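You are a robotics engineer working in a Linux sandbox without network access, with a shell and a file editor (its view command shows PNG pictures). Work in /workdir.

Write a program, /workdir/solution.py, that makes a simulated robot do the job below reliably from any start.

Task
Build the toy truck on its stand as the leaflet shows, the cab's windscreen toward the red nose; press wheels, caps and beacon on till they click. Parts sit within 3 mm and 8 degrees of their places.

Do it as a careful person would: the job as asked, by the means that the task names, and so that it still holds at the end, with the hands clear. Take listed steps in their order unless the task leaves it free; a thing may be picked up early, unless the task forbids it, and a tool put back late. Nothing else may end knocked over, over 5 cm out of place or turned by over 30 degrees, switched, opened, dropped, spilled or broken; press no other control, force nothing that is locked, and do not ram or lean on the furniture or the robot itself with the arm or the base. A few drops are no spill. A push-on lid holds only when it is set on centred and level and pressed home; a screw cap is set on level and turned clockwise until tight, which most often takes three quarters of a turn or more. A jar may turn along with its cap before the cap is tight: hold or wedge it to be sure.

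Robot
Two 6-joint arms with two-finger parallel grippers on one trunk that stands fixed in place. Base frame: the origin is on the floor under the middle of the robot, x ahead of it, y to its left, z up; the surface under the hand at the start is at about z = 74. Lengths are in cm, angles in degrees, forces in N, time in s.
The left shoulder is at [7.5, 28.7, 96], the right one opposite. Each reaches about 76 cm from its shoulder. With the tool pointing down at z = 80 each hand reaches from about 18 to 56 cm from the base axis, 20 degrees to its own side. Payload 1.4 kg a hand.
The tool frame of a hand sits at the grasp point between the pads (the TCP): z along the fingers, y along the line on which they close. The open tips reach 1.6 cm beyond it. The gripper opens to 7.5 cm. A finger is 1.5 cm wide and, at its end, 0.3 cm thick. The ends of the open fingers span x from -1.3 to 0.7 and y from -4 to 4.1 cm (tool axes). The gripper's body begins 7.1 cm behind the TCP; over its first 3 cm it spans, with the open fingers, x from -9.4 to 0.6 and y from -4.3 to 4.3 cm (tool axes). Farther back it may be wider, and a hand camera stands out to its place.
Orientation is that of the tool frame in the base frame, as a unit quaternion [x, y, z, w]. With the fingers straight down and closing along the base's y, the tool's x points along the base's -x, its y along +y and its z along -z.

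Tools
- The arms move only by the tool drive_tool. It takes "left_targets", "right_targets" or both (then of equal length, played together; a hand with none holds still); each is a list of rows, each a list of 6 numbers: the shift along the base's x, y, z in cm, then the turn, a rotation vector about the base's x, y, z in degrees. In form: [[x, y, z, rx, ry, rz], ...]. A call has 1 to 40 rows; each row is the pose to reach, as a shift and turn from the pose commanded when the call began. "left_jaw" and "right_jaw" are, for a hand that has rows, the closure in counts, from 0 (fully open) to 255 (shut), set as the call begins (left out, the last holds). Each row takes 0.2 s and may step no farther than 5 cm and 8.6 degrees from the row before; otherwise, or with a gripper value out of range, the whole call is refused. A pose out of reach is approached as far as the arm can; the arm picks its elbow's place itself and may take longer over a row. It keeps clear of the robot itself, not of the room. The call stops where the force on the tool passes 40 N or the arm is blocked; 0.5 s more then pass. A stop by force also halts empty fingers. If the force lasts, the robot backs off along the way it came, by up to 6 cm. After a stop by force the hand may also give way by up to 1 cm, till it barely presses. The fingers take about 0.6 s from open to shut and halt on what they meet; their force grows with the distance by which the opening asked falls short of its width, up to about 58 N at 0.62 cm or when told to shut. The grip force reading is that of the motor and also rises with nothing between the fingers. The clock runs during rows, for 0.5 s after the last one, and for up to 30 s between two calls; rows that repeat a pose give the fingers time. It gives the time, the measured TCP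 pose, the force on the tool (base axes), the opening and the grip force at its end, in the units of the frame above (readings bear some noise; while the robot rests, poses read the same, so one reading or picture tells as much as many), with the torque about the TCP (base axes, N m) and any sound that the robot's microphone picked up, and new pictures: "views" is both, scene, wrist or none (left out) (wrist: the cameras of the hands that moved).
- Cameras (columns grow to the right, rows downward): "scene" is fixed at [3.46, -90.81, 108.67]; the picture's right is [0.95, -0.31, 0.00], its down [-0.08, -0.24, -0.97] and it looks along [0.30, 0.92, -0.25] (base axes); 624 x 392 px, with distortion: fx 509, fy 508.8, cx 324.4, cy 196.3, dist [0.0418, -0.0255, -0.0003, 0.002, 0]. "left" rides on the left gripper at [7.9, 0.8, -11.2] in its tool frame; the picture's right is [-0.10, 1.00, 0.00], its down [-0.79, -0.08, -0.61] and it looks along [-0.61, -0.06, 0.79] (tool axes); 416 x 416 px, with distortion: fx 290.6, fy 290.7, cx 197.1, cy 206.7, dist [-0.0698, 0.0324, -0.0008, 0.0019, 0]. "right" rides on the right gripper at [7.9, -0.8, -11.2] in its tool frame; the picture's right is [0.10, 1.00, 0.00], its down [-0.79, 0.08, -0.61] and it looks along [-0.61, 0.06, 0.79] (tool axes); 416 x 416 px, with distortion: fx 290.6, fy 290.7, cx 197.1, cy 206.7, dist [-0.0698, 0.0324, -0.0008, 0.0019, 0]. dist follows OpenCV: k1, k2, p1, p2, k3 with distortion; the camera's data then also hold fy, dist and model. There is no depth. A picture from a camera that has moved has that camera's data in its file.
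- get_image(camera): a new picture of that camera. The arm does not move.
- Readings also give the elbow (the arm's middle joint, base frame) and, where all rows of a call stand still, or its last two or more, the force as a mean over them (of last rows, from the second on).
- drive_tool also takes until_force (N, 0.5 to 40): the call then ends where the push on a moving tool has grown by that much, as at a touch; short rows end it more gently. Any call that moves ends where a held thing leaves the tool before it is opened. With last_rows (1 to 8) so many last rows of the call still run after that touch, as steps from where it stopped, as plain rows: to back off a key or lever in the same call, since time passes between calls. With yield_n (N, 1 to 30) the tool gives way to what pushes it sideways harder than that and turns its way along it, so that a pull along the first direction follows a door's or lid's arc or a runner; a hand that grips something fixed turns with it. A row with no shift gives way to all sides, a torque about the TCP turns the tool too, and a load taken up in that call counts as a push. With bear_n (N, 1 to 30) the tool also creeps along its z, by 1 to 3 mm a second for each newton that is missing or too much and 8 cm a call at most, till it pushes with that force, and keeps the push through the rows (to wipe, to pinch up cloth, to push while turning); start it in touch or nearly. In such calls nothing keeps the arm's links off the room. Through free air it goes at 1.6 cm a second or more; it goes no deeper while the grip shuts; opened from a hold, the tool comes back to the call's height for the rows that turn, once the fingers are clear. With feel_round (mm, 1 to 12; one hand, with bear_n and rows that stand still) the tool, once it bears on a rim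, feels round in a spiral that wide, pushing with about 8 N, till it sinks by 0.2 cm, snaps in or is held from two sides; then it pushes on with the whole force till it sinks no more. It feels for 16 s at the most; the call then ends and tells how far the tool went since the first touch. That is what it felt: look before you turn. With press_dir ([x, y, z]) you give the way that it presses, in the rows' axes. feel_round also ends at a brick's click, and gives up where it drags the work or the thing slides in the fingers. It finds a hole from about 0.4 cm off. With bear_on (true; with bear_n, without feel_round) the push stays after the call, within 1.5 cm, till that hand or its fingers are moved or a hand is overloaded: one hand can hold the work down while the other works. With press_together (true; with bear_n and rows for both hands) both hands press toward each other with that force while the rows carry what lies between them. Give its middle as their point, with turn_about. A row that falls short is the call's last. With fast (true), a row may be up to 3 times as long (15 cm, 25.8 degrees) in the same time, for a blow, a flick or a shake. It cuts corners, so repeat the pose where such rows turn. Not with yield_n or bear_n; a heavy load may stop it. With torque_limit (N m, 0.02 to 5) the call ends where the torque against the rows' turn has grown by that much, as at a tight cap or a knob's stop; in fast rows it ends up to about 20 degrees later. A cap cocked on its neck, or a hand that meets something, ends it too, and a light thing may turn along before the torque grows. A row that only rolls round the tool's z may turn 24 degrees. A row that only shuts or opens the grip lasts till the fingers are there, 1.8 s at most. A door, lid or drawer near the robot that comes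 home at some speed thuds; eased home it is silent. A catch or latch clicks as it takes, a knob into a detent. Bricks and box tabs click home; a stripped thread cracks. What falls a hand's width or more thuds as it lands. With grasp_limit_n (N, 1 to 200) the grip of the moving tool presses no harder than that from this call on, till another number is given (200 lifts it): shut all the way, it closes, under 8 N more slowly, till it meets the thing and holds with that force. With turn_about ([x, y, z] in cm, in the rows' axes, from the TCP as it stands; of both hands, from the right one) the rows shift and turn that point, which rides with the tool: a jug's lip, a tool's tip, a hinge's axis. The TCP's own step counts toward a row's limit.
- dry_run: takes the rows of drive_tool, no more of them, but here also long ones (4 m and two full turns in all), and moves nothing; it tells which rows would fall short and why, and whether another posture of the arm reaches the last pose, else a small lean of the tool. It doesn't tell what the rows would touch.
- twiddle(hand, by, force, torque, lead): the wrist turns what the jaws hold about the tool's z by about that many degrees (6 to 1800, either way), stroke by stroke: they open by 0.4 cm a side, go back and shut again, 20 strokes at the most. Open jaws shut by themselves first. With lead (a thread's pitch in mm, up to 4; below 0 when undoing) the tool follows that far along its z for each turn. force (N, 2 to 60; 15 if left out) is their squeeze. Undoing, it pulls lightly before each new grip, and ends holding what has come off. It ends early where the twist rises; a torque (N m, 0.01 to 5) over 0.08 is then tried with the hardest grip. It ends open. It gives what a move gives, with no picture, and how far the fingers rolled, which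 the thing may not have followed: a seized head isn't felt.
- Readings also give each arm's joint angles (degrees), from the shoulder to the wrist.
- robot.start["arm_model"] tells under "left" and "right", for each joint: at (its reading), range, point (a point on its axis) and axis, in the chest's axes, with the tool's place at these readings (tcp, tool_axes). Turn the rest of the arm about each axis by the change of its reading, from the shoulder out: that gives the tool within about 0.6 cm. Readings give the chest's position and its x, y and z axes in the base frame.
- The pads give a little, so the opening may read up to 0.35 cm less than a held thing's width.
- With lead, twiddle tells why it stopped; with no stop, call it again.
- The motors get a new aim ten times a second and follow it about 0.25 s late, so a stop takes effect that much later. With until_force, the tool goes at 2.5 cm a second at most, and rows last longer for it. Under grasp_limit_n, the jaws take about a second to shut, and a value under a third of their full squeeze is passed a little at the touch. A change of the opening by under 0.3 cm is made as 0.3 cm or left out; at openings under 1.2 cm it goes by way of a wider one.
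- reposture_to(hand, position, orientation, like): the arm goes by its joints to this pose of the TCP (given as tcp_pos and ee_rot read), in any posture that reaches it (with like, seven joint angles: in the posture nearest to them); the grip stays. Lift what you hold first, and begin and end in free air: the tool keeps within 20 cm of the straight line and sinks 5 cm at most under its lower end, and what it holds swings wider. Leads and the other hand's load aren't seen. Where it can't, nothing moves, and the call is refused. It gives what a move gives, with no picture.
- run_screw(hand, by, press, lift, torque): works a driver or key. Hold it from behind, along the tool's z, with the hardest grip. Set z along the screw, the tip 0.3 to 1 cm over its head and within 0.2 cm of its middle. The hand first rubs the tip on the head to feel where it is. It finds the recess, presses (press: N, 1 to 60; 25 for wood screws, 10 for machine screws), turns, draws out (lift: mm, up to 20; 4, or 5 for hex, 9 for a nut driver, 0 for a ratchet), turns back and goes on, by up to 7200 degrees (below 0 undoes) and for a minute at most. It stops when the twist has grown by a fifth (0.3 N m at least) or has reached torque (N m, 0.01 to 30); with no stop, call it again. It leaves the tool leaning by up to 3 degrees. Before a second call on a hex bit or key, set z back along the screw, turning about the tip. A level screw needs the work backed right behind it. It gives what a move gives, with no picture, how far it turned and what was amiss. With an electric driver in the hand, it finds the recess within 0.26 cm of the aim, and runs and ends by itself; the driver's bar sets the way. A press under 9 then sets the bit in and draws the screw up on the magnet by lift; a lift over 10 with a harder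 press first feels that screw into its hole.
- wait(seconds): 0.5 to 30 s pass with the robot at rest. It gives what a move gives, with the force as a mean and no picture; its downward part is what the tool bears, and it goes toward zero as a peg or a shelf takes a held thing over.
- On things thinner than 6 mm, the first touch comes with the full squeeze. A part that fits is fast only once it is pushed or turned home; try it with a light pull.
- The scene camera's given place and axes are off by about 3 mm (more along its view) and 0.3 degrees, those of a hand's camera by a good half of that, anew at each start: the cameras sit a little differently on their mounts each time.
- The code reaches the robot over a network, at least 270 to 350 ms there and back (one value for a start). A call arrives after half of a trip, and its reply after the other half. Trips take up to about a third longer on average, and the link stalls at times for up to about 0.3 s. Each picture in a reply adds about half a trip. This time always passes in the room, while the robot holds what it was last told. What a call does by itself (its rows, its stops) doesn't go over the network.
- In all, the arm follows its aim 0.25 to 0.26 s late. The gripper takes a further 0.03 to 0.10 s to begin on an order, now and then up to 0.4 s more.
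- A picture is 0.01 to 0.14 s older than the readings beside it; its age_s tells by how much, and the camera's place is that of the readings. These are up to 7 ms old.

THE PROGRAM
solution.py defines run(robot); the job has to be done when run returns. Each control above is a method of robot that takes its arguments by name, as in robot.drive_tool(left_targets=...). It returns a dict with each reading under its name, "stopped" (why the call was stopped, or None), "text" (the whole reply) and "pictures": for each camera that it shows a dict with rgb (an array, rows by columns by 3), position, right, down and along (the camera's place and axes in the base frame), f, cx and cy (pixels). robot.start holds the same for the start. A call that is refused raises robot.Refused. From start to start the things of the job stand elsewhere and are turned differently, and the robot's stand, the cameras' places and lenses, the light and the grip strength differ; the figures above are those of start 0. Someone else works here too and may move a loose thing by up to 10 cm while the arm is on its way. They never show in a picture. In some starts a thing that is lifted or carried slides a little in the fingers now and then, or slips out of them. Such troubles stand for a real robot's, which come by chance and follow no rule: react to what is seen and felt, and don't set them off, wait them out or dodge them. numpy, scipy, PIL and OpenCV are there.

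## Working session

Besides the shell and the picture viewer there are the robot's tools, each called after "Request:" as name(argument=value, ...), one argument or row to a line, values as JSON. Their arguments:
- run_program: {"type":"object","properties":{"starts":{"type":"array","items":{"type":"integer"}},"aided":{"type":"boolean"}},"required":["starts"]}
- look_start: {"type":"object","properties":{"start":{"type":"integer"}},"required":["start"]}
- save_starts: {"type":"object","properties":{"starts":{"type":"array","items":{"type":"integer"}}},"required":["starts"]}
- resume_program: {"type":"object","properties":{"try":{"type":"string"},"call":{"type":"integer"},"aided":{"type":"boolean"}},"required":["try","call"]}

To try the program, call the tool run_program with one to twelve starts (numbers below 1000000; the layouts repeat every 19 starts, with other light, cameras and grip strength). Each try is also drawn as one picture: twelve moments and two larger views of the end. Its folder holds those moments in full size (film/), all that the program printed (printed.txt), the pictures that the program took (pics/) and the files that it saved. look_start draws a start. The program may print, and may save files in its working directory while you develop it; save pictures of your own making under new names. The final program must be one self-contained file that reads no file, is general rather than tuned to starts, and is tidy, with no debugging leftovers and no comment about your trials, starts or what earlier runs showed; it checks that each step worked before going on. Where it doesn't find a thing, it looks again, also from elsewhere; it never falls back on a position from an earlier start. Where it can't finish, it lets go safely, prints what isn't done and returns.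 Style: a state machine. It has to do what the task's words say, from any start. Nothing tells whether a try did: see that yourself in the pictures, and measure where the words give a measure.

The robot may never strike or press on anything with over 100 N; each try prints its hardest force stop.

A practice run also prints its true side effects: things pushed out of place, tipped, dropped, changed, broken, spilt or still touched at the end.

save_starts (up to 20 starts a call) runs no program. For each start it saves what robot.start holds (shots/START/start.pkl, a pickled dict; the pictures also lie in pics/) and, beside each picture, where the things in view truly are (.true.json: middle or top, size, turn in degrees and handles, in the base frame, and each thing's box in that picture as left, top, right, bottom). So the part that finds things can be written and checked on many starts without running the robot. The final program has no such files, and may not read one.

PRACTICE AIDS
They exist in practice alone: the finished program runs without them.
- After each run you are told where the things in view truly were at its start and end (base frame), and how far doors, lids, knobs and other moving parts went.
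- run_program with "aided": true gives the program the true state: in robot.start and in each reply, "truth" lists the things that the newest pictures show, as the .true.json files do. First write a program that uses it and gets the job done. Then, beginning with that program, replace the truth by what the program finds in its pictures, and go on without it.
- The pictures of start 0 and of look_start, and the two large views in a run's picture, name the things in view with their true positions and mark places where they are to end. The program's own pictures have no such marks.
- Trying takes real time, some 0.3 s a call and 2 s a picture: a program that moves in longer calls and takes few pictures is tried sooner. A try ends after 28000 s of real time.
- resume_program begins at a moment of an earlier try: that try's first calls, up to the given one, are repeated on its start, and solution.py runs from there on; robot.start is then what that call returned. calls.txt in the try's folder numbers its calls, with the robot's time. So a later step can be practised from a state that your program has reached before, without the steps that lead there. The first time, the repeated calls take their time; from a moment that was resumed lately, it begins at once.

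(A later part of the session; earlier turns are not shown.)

```bash
cd /workdir; cat src/k_job.py | head -c 29000
```

```text
# ---------------------------------------------------------------- the job

class Job:
    """A state machine: each state is a method that gives the next one, and a setback leads to recover."""

    SURVEY = [(13, -15), (15, 3), (31, 6), (29, -14), (44, -13), (44, 5)]
    SEARCH = [(0, 0), (0, -9), (-7, 3), (7, 3), (-7, -3), (7, -3)]
    PECKS = [(0, 0), (0, 0), (0, -1), (0, 1), (1, 0), (-1, 0)]
    PATIENCE = 12

    def __init__(self, robot):
        self.scene = Scene(robot.start)
        self.hands = {name: Hand(robot, self.scene, name) for name in SIDES}
        self.hand = self.hands['right']
        self.steps, self.failures, self.sweeps, self.clicks = [], 0, 0, 0
        self.seats = self.seat = self.thing = self.move = self.spin = None
        for hand in self.hands.values():
            hand.take(robot.start)
            self.scene.check_fingers(hand.view)

    def run(self, state):
        while state:
            try:
                state = state()
            except Setback as setback:
                print('Setback: %s.' % setback)
                self.failures += 1
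                state = self.recover if self.failures < self.PATIENCE + 3 else None

    # ------------------------------------------------------------ helpers

    def use(self, name):
        """Makes one hand the working one and parks the other."""
        for hand in self.hands.values():
            if hand.name != name:
                self.hand = hand
                hand.park()
        self.hand = self.hands[name]
        return self.hand

    def nearer(self, point):
        """The hand to look at a point with: the working one, unless the point is far on the other side."""
        side = self.hand.side * (1 if self.hand.side * point[1] > -8 else -1)
        return self.use('left' if side > 0 else 'right')

    def wanted(self):
        """The kinds of which not all parts are known."""
        return [kind for kind in LOOSE_KINDS if sum(thing.sure for thing in self.scene.of_kind(kind)) < kind.count]

    def glance(self, point, distance, steepness, azimuth=None, kinds=None, keen=False):
        view = self.hand.look_at(point, distance, steepness * DEG, None if azimuth is None else azimuth * DEG)
        if view:
            self.scene.check_fingers(view)
            if not self.scene.leaflet:
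                self.scene.find_leaflet(view)
            self.scene.discover(view, self.wanted() if kinds is None else kinds, keen)
        return view

    def bearing(self, point):
        """The direction, in degrees, from the working arm's shoulder to a point."""
        return np.arctan2(point[1] - self.hand.side * SHOULDER[1], point[0] - SHOULDER[0]) / DEG

    def loose(self):
        return [thing for thing in self.scene.of_kind(self.seats[0].kind) if not thing.fitted]

    def aim(self, frame):
        """The tool's pose at which the held part has this pose; a round one may spin to suit the planned grasp."""
        grip = self.hand.grip
        if self.thing.kind.spun:
            planned = inverse(self.move.grasp)
            grip = pose(grip[:3, 3], swing(planned[:3, 2], grip[:3, 2]) @ planned[:3, :3])
        return frame @ inverse(grip)

    def before(self, short, offset=0.0):
        """The tool's pose with the held part this far short of its seat."""
        return self.aim(shifted(self.seat.pose(short, self.move.lean) @ self.spin, offset))

    def slipped_out(self):
        return self.hand.opening < self.move.width - 0.45

    def watch_load(self):
        """Follows the held part in the last picture, in case it has slid in the fingers."""
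        hand = self.hand
        if self.slipped_out():
            raise Setback('the %s slipped out of the fingers' % self.thing)
        fit = hand.view.fits.get(self.thing)
        if fit and fit.expected > 8 and (fit.quality + fit.match < 1.3 or fit.surprise > 12):
            self.scene.relocate(hand.view, self.thing, spread([0.25, 0.01, 0.25], [1, 10, 1], hand.tool[:3, :3]))

    def allow_slip(self):
        self.scene.belief.loosen(self.thing, spread([0.05, 0.002, 0.05], [0.2, 2, 0.2]))

    def let_go(self, parent, doubt, frame=None):
        """Opens the fingers and lifts the hand; the part is expected to stay, or to settle in the given pose."""
        hand, belief = self.hand, self.scene.belief
        belief.hand_over(self.thing, parent)
        if frame is not None:
            belief.put(self.thing, inverse(self.scene.frame(parent)) @ frame, np.zeros((6, 6)), parent)
        belief.loosen(self.thing, doubt)
        hand.load = None
        hand.jaws(min(self.move.width + 0.6, OPEN))
        hand.rise(look=True)

    def vacate(self, seat):
        """Takes a seat, and all that rests on its part, to be empty again."""
        for other in sum(self.steps, []):
            if other.base is seat and other.thing:
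                self.vacate(other)
        self.scene.belief.hand_over(seat.thing, None)
        seat.thing.fitted = seat.thing.sure = seat.done = False
        seat.thing = None

    def sits(self, seat, views=3):
        """Looks, from more than one side if need be, whether a part is in its seat."""
        scene, thing = self.scene, seat.thing
        for azimuth in (None, 50, -50, 0)[:views + 1]:
            if azimuth is not None:
                point = scene.frame(thing)[:3, 3]
                self.nearer(point)
                scene.belief.loosen(thing, spread(0.05, 1.5))
                if not self.glance(point, 17, 60, self.bearing(point) + azimuth, []):
                    continue
            if thing in self.hand.view.fits:
                scene.relocate(self.hand.view, thing, spread(0.3, 10))
            if self.hand.sees(thing) and seat.holds(scene.frame(thing)):
                return True
        return False

    # ------------------------------------------------------------ finding things

    def find_chassis(self):
        for name, point in (('right', (45, -3)), ('left', (50, 3)), ('right', (38, -10)), ('left', (40, 8))):
            view = self.use(name).look_at(np.r_[point, CHASSIS_LEVEL], 36, 68 * DEG, 0)
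            if view and self.scene.find_chassis(view):
                self.steps = leaflet_steps(self.scene)
                return self.survey
        return self.finish

    def survey(self):
        """Each hand looks at the chassis from several sides, which calibrates it, and then over its half of the table."""
        scene = self.scene
        for name in ('right', 'left'):
            side = self.use(name).side
            for distance, steepness, azimuth in ((28, 68, -20), (22, 50, -60), (22, 45, 10), (20, 70, -90)):
                self.glance(scene.frame(scene.chassis)[:3, 3], distance, steepness, side * azimuth, [])
            self.glance(apply(scene.frame(scene.chassis), (0, -14, 0)), 26, 75, 0)
            for along, across in self.SURVEY:
                self.glance(apply(scene.frame(scene.mat), (-side * along, across, 0)), 27, 72, 0)
        return self.choose

    def choose(self):
        """Takes up the first step of the leaflet that is not done."""
        self.seats = next(filter(None, ([seat for seat in step if not seat.done] for step in self.steps)), None)
        if not self.seats or self.failures >= self.PATIENCE:
            return self.finish
        for seat in self.seats:
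            if seat.thing:
                self.seat, self.thing = seat, seat.thing
                return self.check
        if not self.loose():
            return self.search
        self.thing = max(self.loose(), key=lambda thing: thing.quality + 0.1 * min(thing.sightings, 3) - 0.3 * thing.troubles)
        return self.study

    def search(self):
        """Looks for a missing part: first where there was a sign of one, then all over the table."""
        scene, kind = self.scene, self.seats[0].kind
        points = [point for other, point in reversed(scene.hints) if other is kind]
        scene.hints = [hint for hint in scene.hints if hint[0] is not kind]
        views = [(point, distance, azimuth) for point in points for distance, azimuth in ((26, 0), (19, 60))]
        for side in sorted((1, -1), key=lambda side: side != self.hand.side) if not points else ():
            for along, across in [(0, -12), (5, 8)] + self.SURVEY:
                offset = np.array(self.SEARCH[self.sweeps % len(self.SEARCH)])
                views.append((apply(scene.frame(scene.mat), (*(offset + (-side * along, across)), 0)), 24, (50, -50, 0)[self.sweeps % 3]))
        for point, distance, azimuth in views:
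            self.nearer(point)
            self.glance(point, distance, 70, self.bearing(point) + azimuth, [kind], keen=bool(points))
            if self.loose():
                for rest in points[1:]:
                    scene.hint(kind, rest)
                return self.choose
        if points:
            return self.search
        self.sweeps += 1
        self.failures += 2
        return self.choose

    def study(self):
        """Looks closely at the part till two pictures agree on it and, if it has a hole, on which end that is."""
        scene, thing = self.scene, self.thing
        self.nearer(scene.frame(thing)[:3, 3])
        for azimuth in (-40, 40, -90, 90, 0):
            frame = scene.frame(thing)
            bearing, steepness = self.bearing(frame[:3, 3]) + azimuth, 62
            if thing.kind in HOLLOW and not thing.ends_known and abs(frame[2, 2]) < 0.6 and azimuth:
                along = np.arctan2(frame[1, 2], frame[0, 2]) / DEG
                bearing, steepness = bearing + (along - bearing + 90) % 180 - 90, 45
            view = self.glance(frame[:3, 3], 19, steepness, bearing)
            if thing not in scene.things:
                return self.choose
            if view and scene.review(view, thing):
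                if thing.kind in HOLLOW and not thing.ends_known:
                    scene.check_ends(view, thing)
                if thing.kind not in HOLLOW or thing.ends_known:
                    thing.sure = True
                    return self.plan
            if thing.misses > 1:
                break
        scene.forget(thing)
        raise Setback('the %s is not to be seen clearly' % thing)

    def plan(self):
        self.move = Planner(self.scene, self.thing, self.seats, self.failures).plan()
        if not self.move:
            self.thing.troubles += 1
            raise Setback('no way to take the %s' % self.thing)
        self.seat = self.move.seat
        return self.pick

    # ------------------------------------------------------------ carrying

    def pick(self):
        scene, thing, move = self.scene, self.thing, self.move
        scene.belief.values[thing] = scene.belief.values[thing] @ inverse(scene.frame(thing)) @ move.source
        hand = self.use(move.hand)
        hand.hover(shifted(scene.frame(thing) @ move.grasp, 3.5 * EZ), look=True, opening=move.opening)
        if thing not in scene.things or thing.misses:
            return self.study if thing in scene.things else self.choose
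        hand.take_slack(-EZ)
        hand.approach(shifted(scene.frame(thing) @ move.grasp, 1.3 * EZ), -EZ, 2.0, look=True)
        if thing not in scene.things:
            raise Setback('the %s is gone' % thing)
        hand.approach(scene.frame(thing) @ move.grasp, -EZ, 1.3)
        hand.jaws(0)
        if not -0.45 < hand.opening - move.width < 0.2:
            hand.jaws(move.opening)
            thing.troubles += 1
            scene.belief.loosen(thing, spread(0.5, 15))
            raise Setback('the fingers missed the %s' % thing)
        scene.grasp(hand.name, thing, move.grasp[:3, 1])
        hand.load = thing
        thing.carries += 1
        self.failures += thing.carries > 4
        hand.look()
        hand.rise(look=True)
        self.watch_load()
        return self.bring if move.seat else self.put_down

    def put_down(self):
        """Sets the part down on the mat, to take it again in a better way."""
        hand, target = self.hand, self.move.target
        self.allow_slip()
        hand.hover(self.aim(shifted(target, 2 * EZ)), look=True)
        self.watch_load()
        hand.take_slack(-EZ)
        hand.advance(self.aim(target), 0.5)
        self.let_go(None, spread(0.2, 10))
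        return self.study if self.thing in self.scene.things else self.choose

    def bring(self):
        """Carries the part to a point above the mouth of its seat."""
        hand, seat = self.hand, self.seat
        self.spin = inverse(seat.pose(seat.short, self.move.lean)) @ self.move.target
        self.allow_slip()
        hand.hover(shifted(self.before(seat.stroke + 1.0), 1.5 * EZ), look=True)
        self.watch_load()
        hand.take_slack(seat.inward)
        return self.insert

    def line_up(self, offset):
        """Brings the part up to the mouth, again and again, till the pictures show it in line."""
        hand, seat, shape = self.hand, self.seat, self.thing.shape
        for attempt in range(7):
            hand.approach(self.before(seat.stroke + 0.3, offset), seat.inward, sway=0.2, look=True)
            self.watch_load()
            error = twist_between(hand.tool, self.before(seat.stroke + 0.3, offset))
            points = apply(self.scene.frame(self.thing), -shape.half[2:, None] * EZ if self.thing.kind.spun else shape.corners)
            misses = np.cross(error[:3] + np.cross(error[3:], points - hand.tool[:3, 3]), seat.inward)
            if np.linalg.norm(misses, axis=1).max() < 0.04 + 0.004 * shape.radius + 0.012 * attempt:
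                if hand.view.anchored or hand.sees(self.scene.chassis):
                    return
        raise Setback('the %s does not line up with its place' % self.thing)

    def slides_in(self, offset):
        """Pushes the part in by stages, so lightly that it stops at what it meets. Tells whether it went all the way."""
        hand, seat, scene = self.hand, self.seat, self.scene
        home = seat.pose()[:3, 3]
        for stage in seat.stages:
            self.allow_touch()
            hand.advance(self.before(stage, offset), look=True)
            place = scene.frame(self.thing)[:3, 3]
            left = max((home - place) @ seat.inward, (seat.pose()[:3, 3] - place) @ seat.inward)
            aside = np.linalg.norm(np.cross(place - seat.pose()[:3, 3], seat.inward))
            if left > max(stage, seat.short) + 0.28 or aside > 0.4 or self.slipped_out():
                return False
        return True

    def allow_touch(self):
        """Allows for the light things of the truck to give way to a touch."""
        self.scene.jostle(0.5)
        if self.seat.kind is WHEEL:
            self.scene.belief.loosen(self.seat.base.thing, spread([0.03, 0.07, 0.02], [2.5, 0.2, 0.7]))

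    def insert(self):
        """Lines the part up and slides it in; where it is held up, it backs off and tries a little aside."""
        hand, seat = self.hand, self.seat
        self.clicks = hand.clicks
        for peck in self.PECKS:
            offset = self.scene.frame(seat.base.thing)[:3, :2] @ peck * 0.08
            self.line_up(offset)
            if self.slides_in(offset):
                return self.release
            hand.advance(self.before(seat.stroke + 0.6, offset), 0.5)
            self.allow_touch()
            self.allow_slip()
        raise Setback('the %s does not go in' % self.thing)

    def release(self):
        seat, thing = self.seat, self.thing
        seat.thing, thing.fitted = thing, True
        seat.clicked, seat.presses = self.hand.clicks > self.clicks, 0
        self.allow_touch()
        self.let_go(seat.base.thing, spread(0.1, 3), seat.pose(seat.short * seat.push_fit) @ self.spin)
        return self.check

    def check(self):
        """Makes sure by sight that the part sits in its seat."""
        seat = self.seat
        if not self.sits(seat):
            self.vacate(seat)
            raise Setback('the %s does not sit in its place' % self.thing)
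        if seat.push_fit and not seat.clicked and (seat.presses < 2 or seat.left(self.scene.frame(seat.thing)) > 0.1):
            return self.squeeze if seat.kind is WHEEL else self.press
        seat.done, self.failures, self.sweeps = True, 0, 0
        return self.choose

    # ------------------------------------------------------------ pressing home

    def come_down(self, poses, opening, without):
        """Brings a hand to just above the best of these poses, and gives that pose in the frame of the seat's base."""
        scene, base = self.scene, self.seat.base.thing
        name, tool = best_pose(scene, poses, opening, without, self.hand.name)
        local = inverse(scene.frame(base)) @ tool
        hand = self.use(name)
        hand.hover(shifted(tool, 3 * EZ), look=True, opening=opening)
        hand.take_slack(-EZ)
        hand.approach(shifted(scene.frame(base) @ local, 1.2 * EZ), -EZ, 1.8, look=True)
        return local

    def squeeze(self):
        """Presses a wheel onto its axle between the fingers, so that nothing pushes on the truck."""
        scene, seat = self.scene, self.seat
        local = self.come_down(squeezing_poses(seat), 5.2, [seat.thing, seat.base.thing])
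        hand = self.hand
        hand.approach(scene.frame(seat.base.thing) @ local, -EZ, 1.2)
        clicks = hand.clicks
        hand.jaws(0)
        hand.jaws(5.0)
        return self.pressed(hand.clicks > clicks)

    def press(self):
        """Presses a cap or the beacon down with the shut fingertips."""
        scene, seat = self.scene, self.seat
        local = self.come_down(pressing_poses(seat), 0, [seat.thing])
        hand, tool = self.hand, scene.frame(seat.base.thing) @ local
        hand.approach(shifted(tool, 0.4 * EZ), -EZ, 0.8)
        clicks = hand.clicks
        hand.advance(tool)
        for force in (18, 30):
            if hand.clicks == clicks:
                hand.push(shifted(tool, -0.1 * EZ), FINGERTIPS, -force * EZ)
        return self.pressed(hand.clicks > clicks)

    def pressed(self, clicked):
        seat = self.seat
        seat.clicked, seat.presses = clicked, seat.presses + 1
        self.allow_touch()
        if clicked:
            self.scene.belief.put(seat.thing, seat.frame, spread(0.04, 1), seat.base.thing)
        self.hand.rise(look=True)
        if not clicked:
            raise Setback('the %s did not click' % self.thing)
        return self.check

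    # ------------------------------------------------------------ setbacks and the end

    def recover(self):
        """Backs off, and gets the hand empty: a held part goes back to where it was taken."""
        hand, scene = self.hand, self.scene
        if hand.load and self.slipped_out():
            scene.forget(hand.load)
            hand.load = None
        if hand.tool[2, 3] < CRUISE + 4:
            hand.rise(2.8)
        if not hand.load:
            return self.choose if self.steps else self.find_chassis
        self.thing.troubles += 1
        self.move.target = shifted(self.move.source, 0.1 * EZ)
        return self.put_down

    def finish(self):
        """Takes the hands away, and tells what is not done."""
        for step in self.steps:
            if not all(seat.done for seat in step):
                print('Not done: %d of %d, %s.' % (sum(not seat.done for seat in step), len(step), step[0].kind))
        if not self.steps:
            print('Not done: the chassis was not found.')
        for hand in self.hands.values():
            hand.park()
        return None
```

```bash
cd /workdir; cat src/h_room.py src/i_hand.py
```

```text
# ---------------------------------------------------------------- keeping clear

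DOWN = np.diag([-1.0, 1.0, -1.0])
OPEN = 7.5
CRUISE = MAT_LEVEL + 5.5
REST_JOINTS = np.array([0, 0, 95, 75, 90, 0]) * DEG
DECK_RESTS = Shape([box(-7, 7, -2, 2, -1.4, -0.45, 'any')], step=0.5)


def arm_balls(side, joints):
    """Balls (x, y, z, radius) that cover an arm from its shoulder to its fingertips."""
    points, _, tool = arm_chain(side, joints)
    knee = points[2] + (points[3] - points[2]) * 0.2
    stretches = [(points[1], points[2], 5.0, 6), (knee, points[3], 5.0, 6), (points[3], points[4], 4.0, 3)]
    balls = [np.c_[np.linspace(a, b, count), np.full(count, radius)] for a, b, radius, count in stretches]
    hand = np.array([[-4.4, 0, -13, 3.5], [-4.4, 0, -8, 5], [-6.5, 3.5, -6.5, 3.3], [-6.5, -3.5, -6.5, 3.3],
                     [-1.5, 3.5, -6, 3.3], [-1.5, -3.5, -6, 3.3], [-1.2, 2, -1.5, 3], [-1.2, -2, -1.5, 3],
                     [3, 0, -13, 2], [8.5, 0, -12.3, 2.8]])
    return np.concatenate(balls + [np.c_[apply(tool, hand[:, :3]), hand[:, 3]]])


def ball_gap(some, others):
    return (np.linalg.norm(some[:, None, :3] - others[:, :3], axis=2) - some[:, 3:] - others[:, 3]).min()


class Room:
    """What one hand must keep clear of, as things now lie; alone, with the other arm taken to be at rest."""

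    FAR = 1.5

    def __init__(self, scene, hand, without=(), alone=False):
        self.scene, self.hand, self.side = scene, hand, SIDES[hand]
        self.items = [(PLATFORM, np.eye(4))]
        self.walls = list(self.items)
        for thing in scene.things:
            if thing not in without and scene.holder(thing) != hand:
                self.items.append((thing.shape, scene.frame(thing)))
        if scene.mat:
            self.items.append((DECK_RESTS, scene.frame(scene.mat) @ ON_RESTS))
        if scene.leaflet:
            self.walls.append((LEAFLET.shape, scene.frame(scene.leaflet)))
        elif scene.chassis:
            self.walls += [(LEAFLET.shape, scene.frame(scene.chassis) @ pose((x, 13, -3))) for x in (-8, 8)]
            self.items += self.walls[1:]
        self.backs = [inverse(frame) for _, frame in self.items]
        self.middles = np.array([apply(frame, shape.middle) for shape, frame in self.items])
        self.radii = np.array([shape.radius for shape, _ in self.items])
        self.cloud = np.concatenate([apply(frame, shape.cloud) for shape, frame in self.items])
        other = 'left' if hand == 'right' else 'right'
        self.other_arm = arm_balls(-self.side, REST_JOINTS if alone else scene.belief.joints[other])

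    def gap(self, shape, frame, floor=True):
        """The distance, up to FAR, between a shape at this pose and all things, the table among them."""
        points = apply(frame, shape.cloud)
        gap = min(self.FAR, points[:, 2].min() - TABLE_LEVEL) if floor else self.FAR
        near = np.linalg.norm(self.middles - apply(frame, shape.middle), axis=1) < self.radii + shape.radius + gap
        for index in np.flatnonzero(near):
            other = self.items[index][0]
            local = other.near(apply(self.backs[index], points), gap)
            if len(local):
                gap = min(gap, other.distance(local).min())
            if gap < 0:
                return gap
        local = shape.near(apply(inverse(frame), self.cloud), gap)
        return min(gap, shape.distance(local).min()) if len(local) else gap

    def arm_fits(self, joints, apart=2.0):
        """Whether the arm's links are clear of the table, the leaflet, the robot and the other arm."""
        balls = arm_balls(self.side, joints)
        links = balls[6:15]
        if (links[:, 2] - links[:, 3]).min() < MAT_LEVEL + 3:
            return False
        if any((shape.distance(apply(inverse(frame), links[:, :3])) < links[:, 3]).any() for shape, frame in self.walls):
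            return False
        mount = [[*(SHOULDER * [1, self.side, 1] + up * EZ), 6.5] for up in (-8, -4, 0, 3)]
        return ball_gap(balls, self.other_arm) > apart and ball_gap(balls[15:], np.r_[mount, balls[:5]]) > apart / 2

    def in_view(self, tool, point):
        """Whether neither the robot nor the leaflet stands between the hand's camera and a point."""
        eye = apply(tool, self.scene.mounts[self.hand][:3, 3])
        return not any(shape.hides(apply(inverse(frame), eye), apply(inverse(frame), [point]), 0.7, 3)[0]
                       for shape, frame in self.walls)

    def hand_gap(self, tool, opening, load=None):
        """The least distance of the hand, and of a load (shape, pose in the tool), from all things."""
        gap = self.gap(hand_shape(self.side, round(opening, 1)), tool)
        return min(gap, self.gap(load[0], tool @ load[1])) if load and gap > 0 else gap

    def lowest(self, tool, opening, load):
        points = apply(tool, hand_shape(self.side, round(opening, 1)).corners)
        return min(points[:, 2].min(), apply(tool @ load[1], load[0].corners)[:, 2].min() if load else np.inf)

    def route(self, start, end, opening, load=None, margin=1.0):
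        """Joint readings that lead from start to end clear of everything, or None.

        Far from both ends the way runs higher than any part that may lie unseen on the mat.
        """
        belief = self.scene.belief
        ends = belief.tool_at(self.hand, np.array([start, end]))
        slack = np.array([min(self.hand_gap(tool, opening, load), margin) - 0.2 for tool in ends])
        lows = np.array([self.lowest(tool, opening, load) for tool in ends])

        def clear(a, b):
            path = between(self.side, a, b, 1.5, 5 * DEG)
            tools = belief.tool_at(self.hand, path)
            for index in np.argsort(np.arange(len(path)) % 4):
                away = tools[index, :3, 3] - ends[:, :3, 3]
                needed = min(margin, *(slack + 0.15 * (np.linalg.norm(away, axis=1) - 3.5).clip(0)))
                height = min(CRUISE - 1, *(lows - 0.7 + 0.6 * np.linalg.norm(away[:, :2], axis=1)))
                if (self.lowest(tools[index], opening, load) < height or not self.arm_fits(path[index], 0.5)
                        or self.hand_gap(tools[index], opening, load) < needed):
                    return False
            return True

        def raised(joints, level):
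            """A stop straight above these joint readings, with the hand's lowest point at a level."""
            tool = belief.tool_at(self.hand, joints)
            height = level - self.lowest(tool, opening, load)
            stop = belief.joints_near(self.hand, shifted(tool, height * EZ))
            return stop if height > 0.1 and joint_room(stop) > 0 else joints

        def arch(low, high, via=None):
            """Stops over both ends, and between them so that the way does not sag."""
            levels = np.maximum(lows, CRUISE) + [low, high]
            first, last = raised(start, levels[0]), raised(end, levels[1])
            shares = (0.25, 0.5, 0.75) if np.linalg.norm(last - first) > 30 * DEG else ()
            middle = [raised(first + share * (last - first), np.interp(share, [0, 1], levels)) for share in shares]
            return [first, *(middle if via is None else [via]), last]

        def detours():
            yield []
            for low, high in ((0, 0), (3, 0), (0, 3), (3, 3), (7, 3), (3, 7), (7, 7), (12, 12)):
                yield arch(low, high)
            for height in (3, 8, 14):
                yield arch(height, height, REST_JOINTS)
            chance = np.random.default_rng(0)
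            for _ in range(25):
                via = (start + end) / 2 + chance.normal(size=6) * [0.4, 0.3, 0.4, 0.4, 0.4, 0.6] - [0, 0.3, 0, 0, 0, 0]
                if joint_room(via) > 0:
                    yield arch(4, 4, via)

        for detour in detours():
            legs = [(a, b) for a, b in zip([start] + detour, detour + [end]) if a is not b]
            if all(clear(a, b) for a, b in legs):
                return np.concatenate([between(self.side, a, b, 4.0, 7.5 * DEG) for a, b in legs])
        return None


class Relief:
    """The height of everything in a room over a grid on the floor."""

    CELL, CORNER, SIZE = 0.2, np.array([0.0, -75.0]), np.array([475, 750])

    def __init__(self, room):
        self.heights = np.full(self.SIZE, TABLE_LEVEL, np.float32)
        for shape, frame in room.items:
            for solid in shape.solids:
                corners = apply(frame, solid.corners)
                low, high = self.cells(corners.min(axis=0) - 0.3), self.cells(corners.max(axis=0) + 0.3) + 1
                window = slice(low[0], high[0]), slice(low[1], high[1])
                x, y = self.CORNER[:, None, None] + self.CELL * np.mgrid[window]
                self.heights[window] = np.maximum(self.heights[window], solid.top(frame, x, y, 0.05))

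    def cells(self, points):
        return np.clip((points[..., :2] - self.CORNER) / self.CELL + 0.5, 0, self.SIZE - 1).astype(int)

    def above(self, points):
        """How high each point is over what lies under it."""
        cells = self.cells(points)
        return points[..., 2] - self.heights[cells[..., 0], cells[..., 1]]


def between(side, start, end, shift, angle):
    """Even steps of the joints from start to end, in none of which the tool goes farther than this."""
    tools = arm_chain(side, np.linspace(start, end, 9))[2]
    shifts = np.linalg.norm(np.diff(tools[:, :3, 3], axis=0), axis=1)
    angles = np.arccos(np.clip(((tools[1:, :3, :3] * tools[:-1, :3, :3]).sum(axis=(1, 2)) - 1) / 2, -1, 1))
    count = int(np.ceil(8 * max(shifts.max() / shift, angles.max() / angle, 1e-6)))
    return np.linspace(start, end, count + 1)[1:]

# ---------------------------------------------------------------- moving a hand

class Setback(Exception):
    """A step did not work; the job looks again and tries anew."""


class Hand:
    """Moves one arm by the corrected kinematics, and takes its pictures into the scene."""

    LAG = np.r_[[0.35] * 3, [1.2 * DEG] * 3]
    FRICTION = np.array([0.04, 0.3, 0.28, 0.28, 0.1, 0.15]) * DEG
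    STIFFNESS = np.array([7, 7.5, 6, 0.25, 0.22, 0.18]) / DEG

    def __init__(self, robot, scene, name):
        self.robot, self.scene, self.name, self.side = robot, scene, name, SIDES[name]
        self.command = read_pose(robot.start, name)
        self.reading, self.view = robot.start, None
        self.load, self.lead, self.clicks = None, np.zeros(6), 0

    def __repr__(self):
        return self.name

    @property
    def joints(self):
        return self.scene.belief.joints[self.name]

    @property
    def tool(self):
        return self.scene.frame(self.name)

    @property
    def opening(self):
        return self.scene.openings[self.name]

    @property
    def grip(self):
        """The held thing's pose in the tool frame."""
        return self.scene.belief.values[self.load]

    def joints_for(self, tools):
        return self.scene.belief.joints_for(self.name, tools)

    def play(self, aims, look=False, opening=None, rest=1, touching=False, **options):
        """Plays poses of the tool, as the motors read them, as rows. Tells whether all were reached."""
        aims = list(aims)
        while True:
            rows = []
            while aims and len(rows) < 36 - rest and (not rows or np.linalg.norm(rows[-1][3:]) < 150):
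                aim = aims.pop(0)
                rows.append(twist_between(self.command, aim) / [1, 1, 1, DEG, DEG, DEG])
            rows = [row.round(3).tolist() for row in rows + rows[-1:] * (0 if aims else rest)]
            arguments = {self.name + '_targets': rows, 'views': 'wrist' if look and not aims else 'none', **options}
            if opening is not None:
                arguments[self.name + '_jaw'] = int(np.clip(round(255 * (1 - opening / 7.6)), 0, 255))
            try:
                self.take(self.robot.drive_tool(**arguments))
            except self.robot.Refused as refusal:
                raise Setback('a move was refused (%s)' % refusal) from refusal
            reached = not self.reading['stopped'] and 'out of reach' not in self.reading['text']
            read = read_pose(self.reading, self.name)
            lag = twist_between(read, aim) * reached
            self.command = twisted(read, lag if touching else np.clip(lag, -self.LAG, self.LAG))
            if not reached or not aims:
                return reached

    def drive(self, path, *arguments, **options):
        """Goes along a path of joint readings."""
        return self.play(arm_chain(self.side, np.array(path))[2], *arguments, **options)

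    def take_slack(self, direction):
        """Sets the lead that the joints need against their friction while the tool goes this way."""
        tool = self.tool
        change = self.joints_for(tool) - self.joints_for(shifted(tool, -0.7 * direction))
        self.lead = np.clip(np.nan_to_num(change) / 2, -self.FRICTION, self.FRICTION)

    def approach(self, tool, direction, run=0.7, sway=0.0, **options):
        """Comes to a pose with a run-up, so that friction holds each joint back as it did the last time."""
        run_up = sway * unit(np.cross(tool[:3, 3] - SHOULDER * [1, self.side, 1], EZ)) - run * direction
        while run > 0.1 and joint_room(self.joints_for(shifted(tool, run_up))) < 0:
            run, run_up = 0.7 * run, 0.7 * run_up
        path = self.reachable([shifted(tool, share * run_up) for share in (0.6, 0.3, 0)])
        path = np.concatenate([self.line(shifted(tool, run_up)), path])
        if not self.drive(path + self.lead, touching=True, **options):
            raise Setback('the %s hand was held up' % self.name)
        self.lead = np.clip(self.lead + 0.8 * (path[-1] - self.joints), -2 * DEG, 2 * DEG)

    def advance(self, tool, step=0.3, **options):
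        """Goes on in the way of the last approach; what it meets is pushed only by the give of the joints."""
        return self.drive(self.line(tool, step) + self.lead, touching=True, **options)

    def give(self, joints, point, force):
        """How far the joints give when the hand pushes with this force (N) at a point in the tool frame."""
        points, axes, tool = arm_chain(self.side, joints)
        return np.cross(axes, apply(tool, point) - points) @ force / 100 / self.STIFFNESS

    def push(self, tool, point, force):
        """Holds a pose while the force builds up, and then lets the force go again."""
        joints = self.reachable([tool])[0]
        shares = np.r_[np.linspace(0, 1, 9), 1, 1, np.linspace(1, 0, 6)][:, None]
        self.drive(joints + self.lead + shares * self.give(joints, point, force), touching=True)

    def take(self, reading):
        self.reading = reading
        self.clicks += any(sound in str(reading.get('heard')) for sound in ('snap', 'click'))
        self.scene.read(reading)
        if self.name in reading['pictures']:
            self.view = self.scene.observe(self.name, reading['pictures'][self.name])

    def look(self):
        self.view = self.scene.observe(self.name, self.robot.get_image(camera=self.name)['pictures'][self.name])
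        return self.view

    def sees(self, thing):
        """Whether the last picture showed the thing where it is believed to be."""
        return thing in self.view.fits and self.view.fits[thing].taken

    def jaws(self, opening, look=False):
        self.play([self.command], look, opening, rest=2, touching=True)

    def park(self):
        if np.abs(self.joints - REST_JOINTS).max() > 3 * DEG:
            self.travel(REST_JOINTS)

    def room(self, without=()):
        return Room(self.scene, self.name, without)

    def route(self, joints, opening=None, room=None):
        load = (self.load.shape, self.grip) if self.load else None
        return (room or self.room()).route(self.joints, joints, max(self.opening, opening or 0), load)

    def hover(self, tool, **options):
        """Goes to, or nearly to, a pose in free air."""
        joints = self.scene.belief.joints_near(self.name, tool)
        if joint_room(joints) < -2 * DEG:
            raise Setback('the %s hand cannot reach that far' % self.name)
        self.travel(joints, **options)

    def travel(self, joints, look=False, opening=None, path=None):
        """Goes to these joint readings by a clear way."""
        path = self.route(joints, opening) if path is None else path
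        if path is None:
            raise Setback('no clear way for the %s hand' % self.name)
        if not self.drive(path, look, opening, rest=2 if look else 0):
            raise Setback('the %s hand was held up on its way' % self.name)

    def reachable(self, tools):
        path = self.joints_for(np.array(tools))
        if joint_room(path).min() < -2 * DEG:
            raise Setback('the %s hand cannot reach that far' % self.name)
        return path

    def line(self, tool, step=1.5):
        """Joint readings along the straight way to a tool pose, as far as it is within reach."""
        start = self.tool
        change = twist_between(start, tool)
        count = int(np.ceil(max(np.linalg.norm(change[:3]) / step, np.linalg.norm(change[3:]) / (5 * DEG), 1e-6)))
        tools = [twisted(start, change * (k + 1) / count) for k in range(count)]
        path = self.joints_for(np.array(tools))
        return np.r_[[self.joints], path[joint_room(path) > -2 * DEG]][-count:]

    def rise(self, height=3.5, **options):
        """Lifts the hand straight up, as far as it reaches."""
        tools = [shifted(self.tool, up * EZ) for up in np.arange(0.35, height + 0.1, 0.7)]
        path = np.r_[self.joints_for(np.array(tools[:2])), [self.scene.belief.joints_near(self.name, tool) for tool in tools[2:]]]
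        return self.drive([self.joints, *path[joint_room(path) > -2 * DEG]], **options)

    def viewpoints(self, target, distance, steepness=None, azimuth=None, aside=21 * DEG):
        """Joint readings from which the camera sees a point from about this distance, the best first.

        The sight is wished to fall this steeply and to run along this azimuth.
        """
        mount = self.scene.belief.values[self.name, 'camera']
        sight = np.array([-np.sin(aside), 0, np.cos(aside)])
        yaws, tilts, rolls = (grid.ravel() * DEG for grid in np.meshgrid(np.arange(-180, 180, 15), np.arange(-40, 51, 10),
                                                                        (-25, 0, 25)))
        rotations = axis_turns(2, yaws) @ axis_turns(0, rolls) @ axis_turns(1, -tilts) @ DOWN
        sights = rotations @ sight
        tools = np.tile(np.eye(4), (len(rotations), 1, 1))
        tools[:, :3, :3], tools[:, :3, 3] = rotations, target - distance * sights - rotations @ mount[:3, 3]
        joints = self.joints_for(tools)
        costs = 0.25 * np.linalg.norm(joints - self.joints, axis=1) + 0.3 * np.abs(rolls)
        if steepness is not None:
            costs += 2 * np.abs(np.arcsin(-sights[:, 2]) - steepness)
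        if azimuth is not None:
            costs += np.abs((np.arctan2(sights[:, 1], sights[:, 0]) - azimuth + np.pi) % (2 * np.pi) - np.pi)
        fine = joint_room(joints) > 4 * DEG
        return [(joints[index], tools[index]) for index in np.argsort(costs) if fine[index]]

    def look_at(self, target, distance, steepness=None, azimuth=None, margin=1.4):
        """Takes the camera to a place from which it sees a point, and gives the view, or None."""
        room, tried = self.room(), 0
        load = (self.load.shape, self.grip) if self.load else None
        for reach in (distance, distance + 4, distance + 9):
            for joints, tool in self.viewpoints(target, reach, steepness, azimuth):
                if room.in_view(tool, target) and room.arm_fits(joints) and room.hand_gap(tool, self.opening, load) > margin:
                    path, tried = self.route(joints, room=room), tried + 1
                    if path is not None:
                        self.travel(joints, look=True, path=path)
                        return self.view
                    if tried > 5:
                        return None
        return None
```

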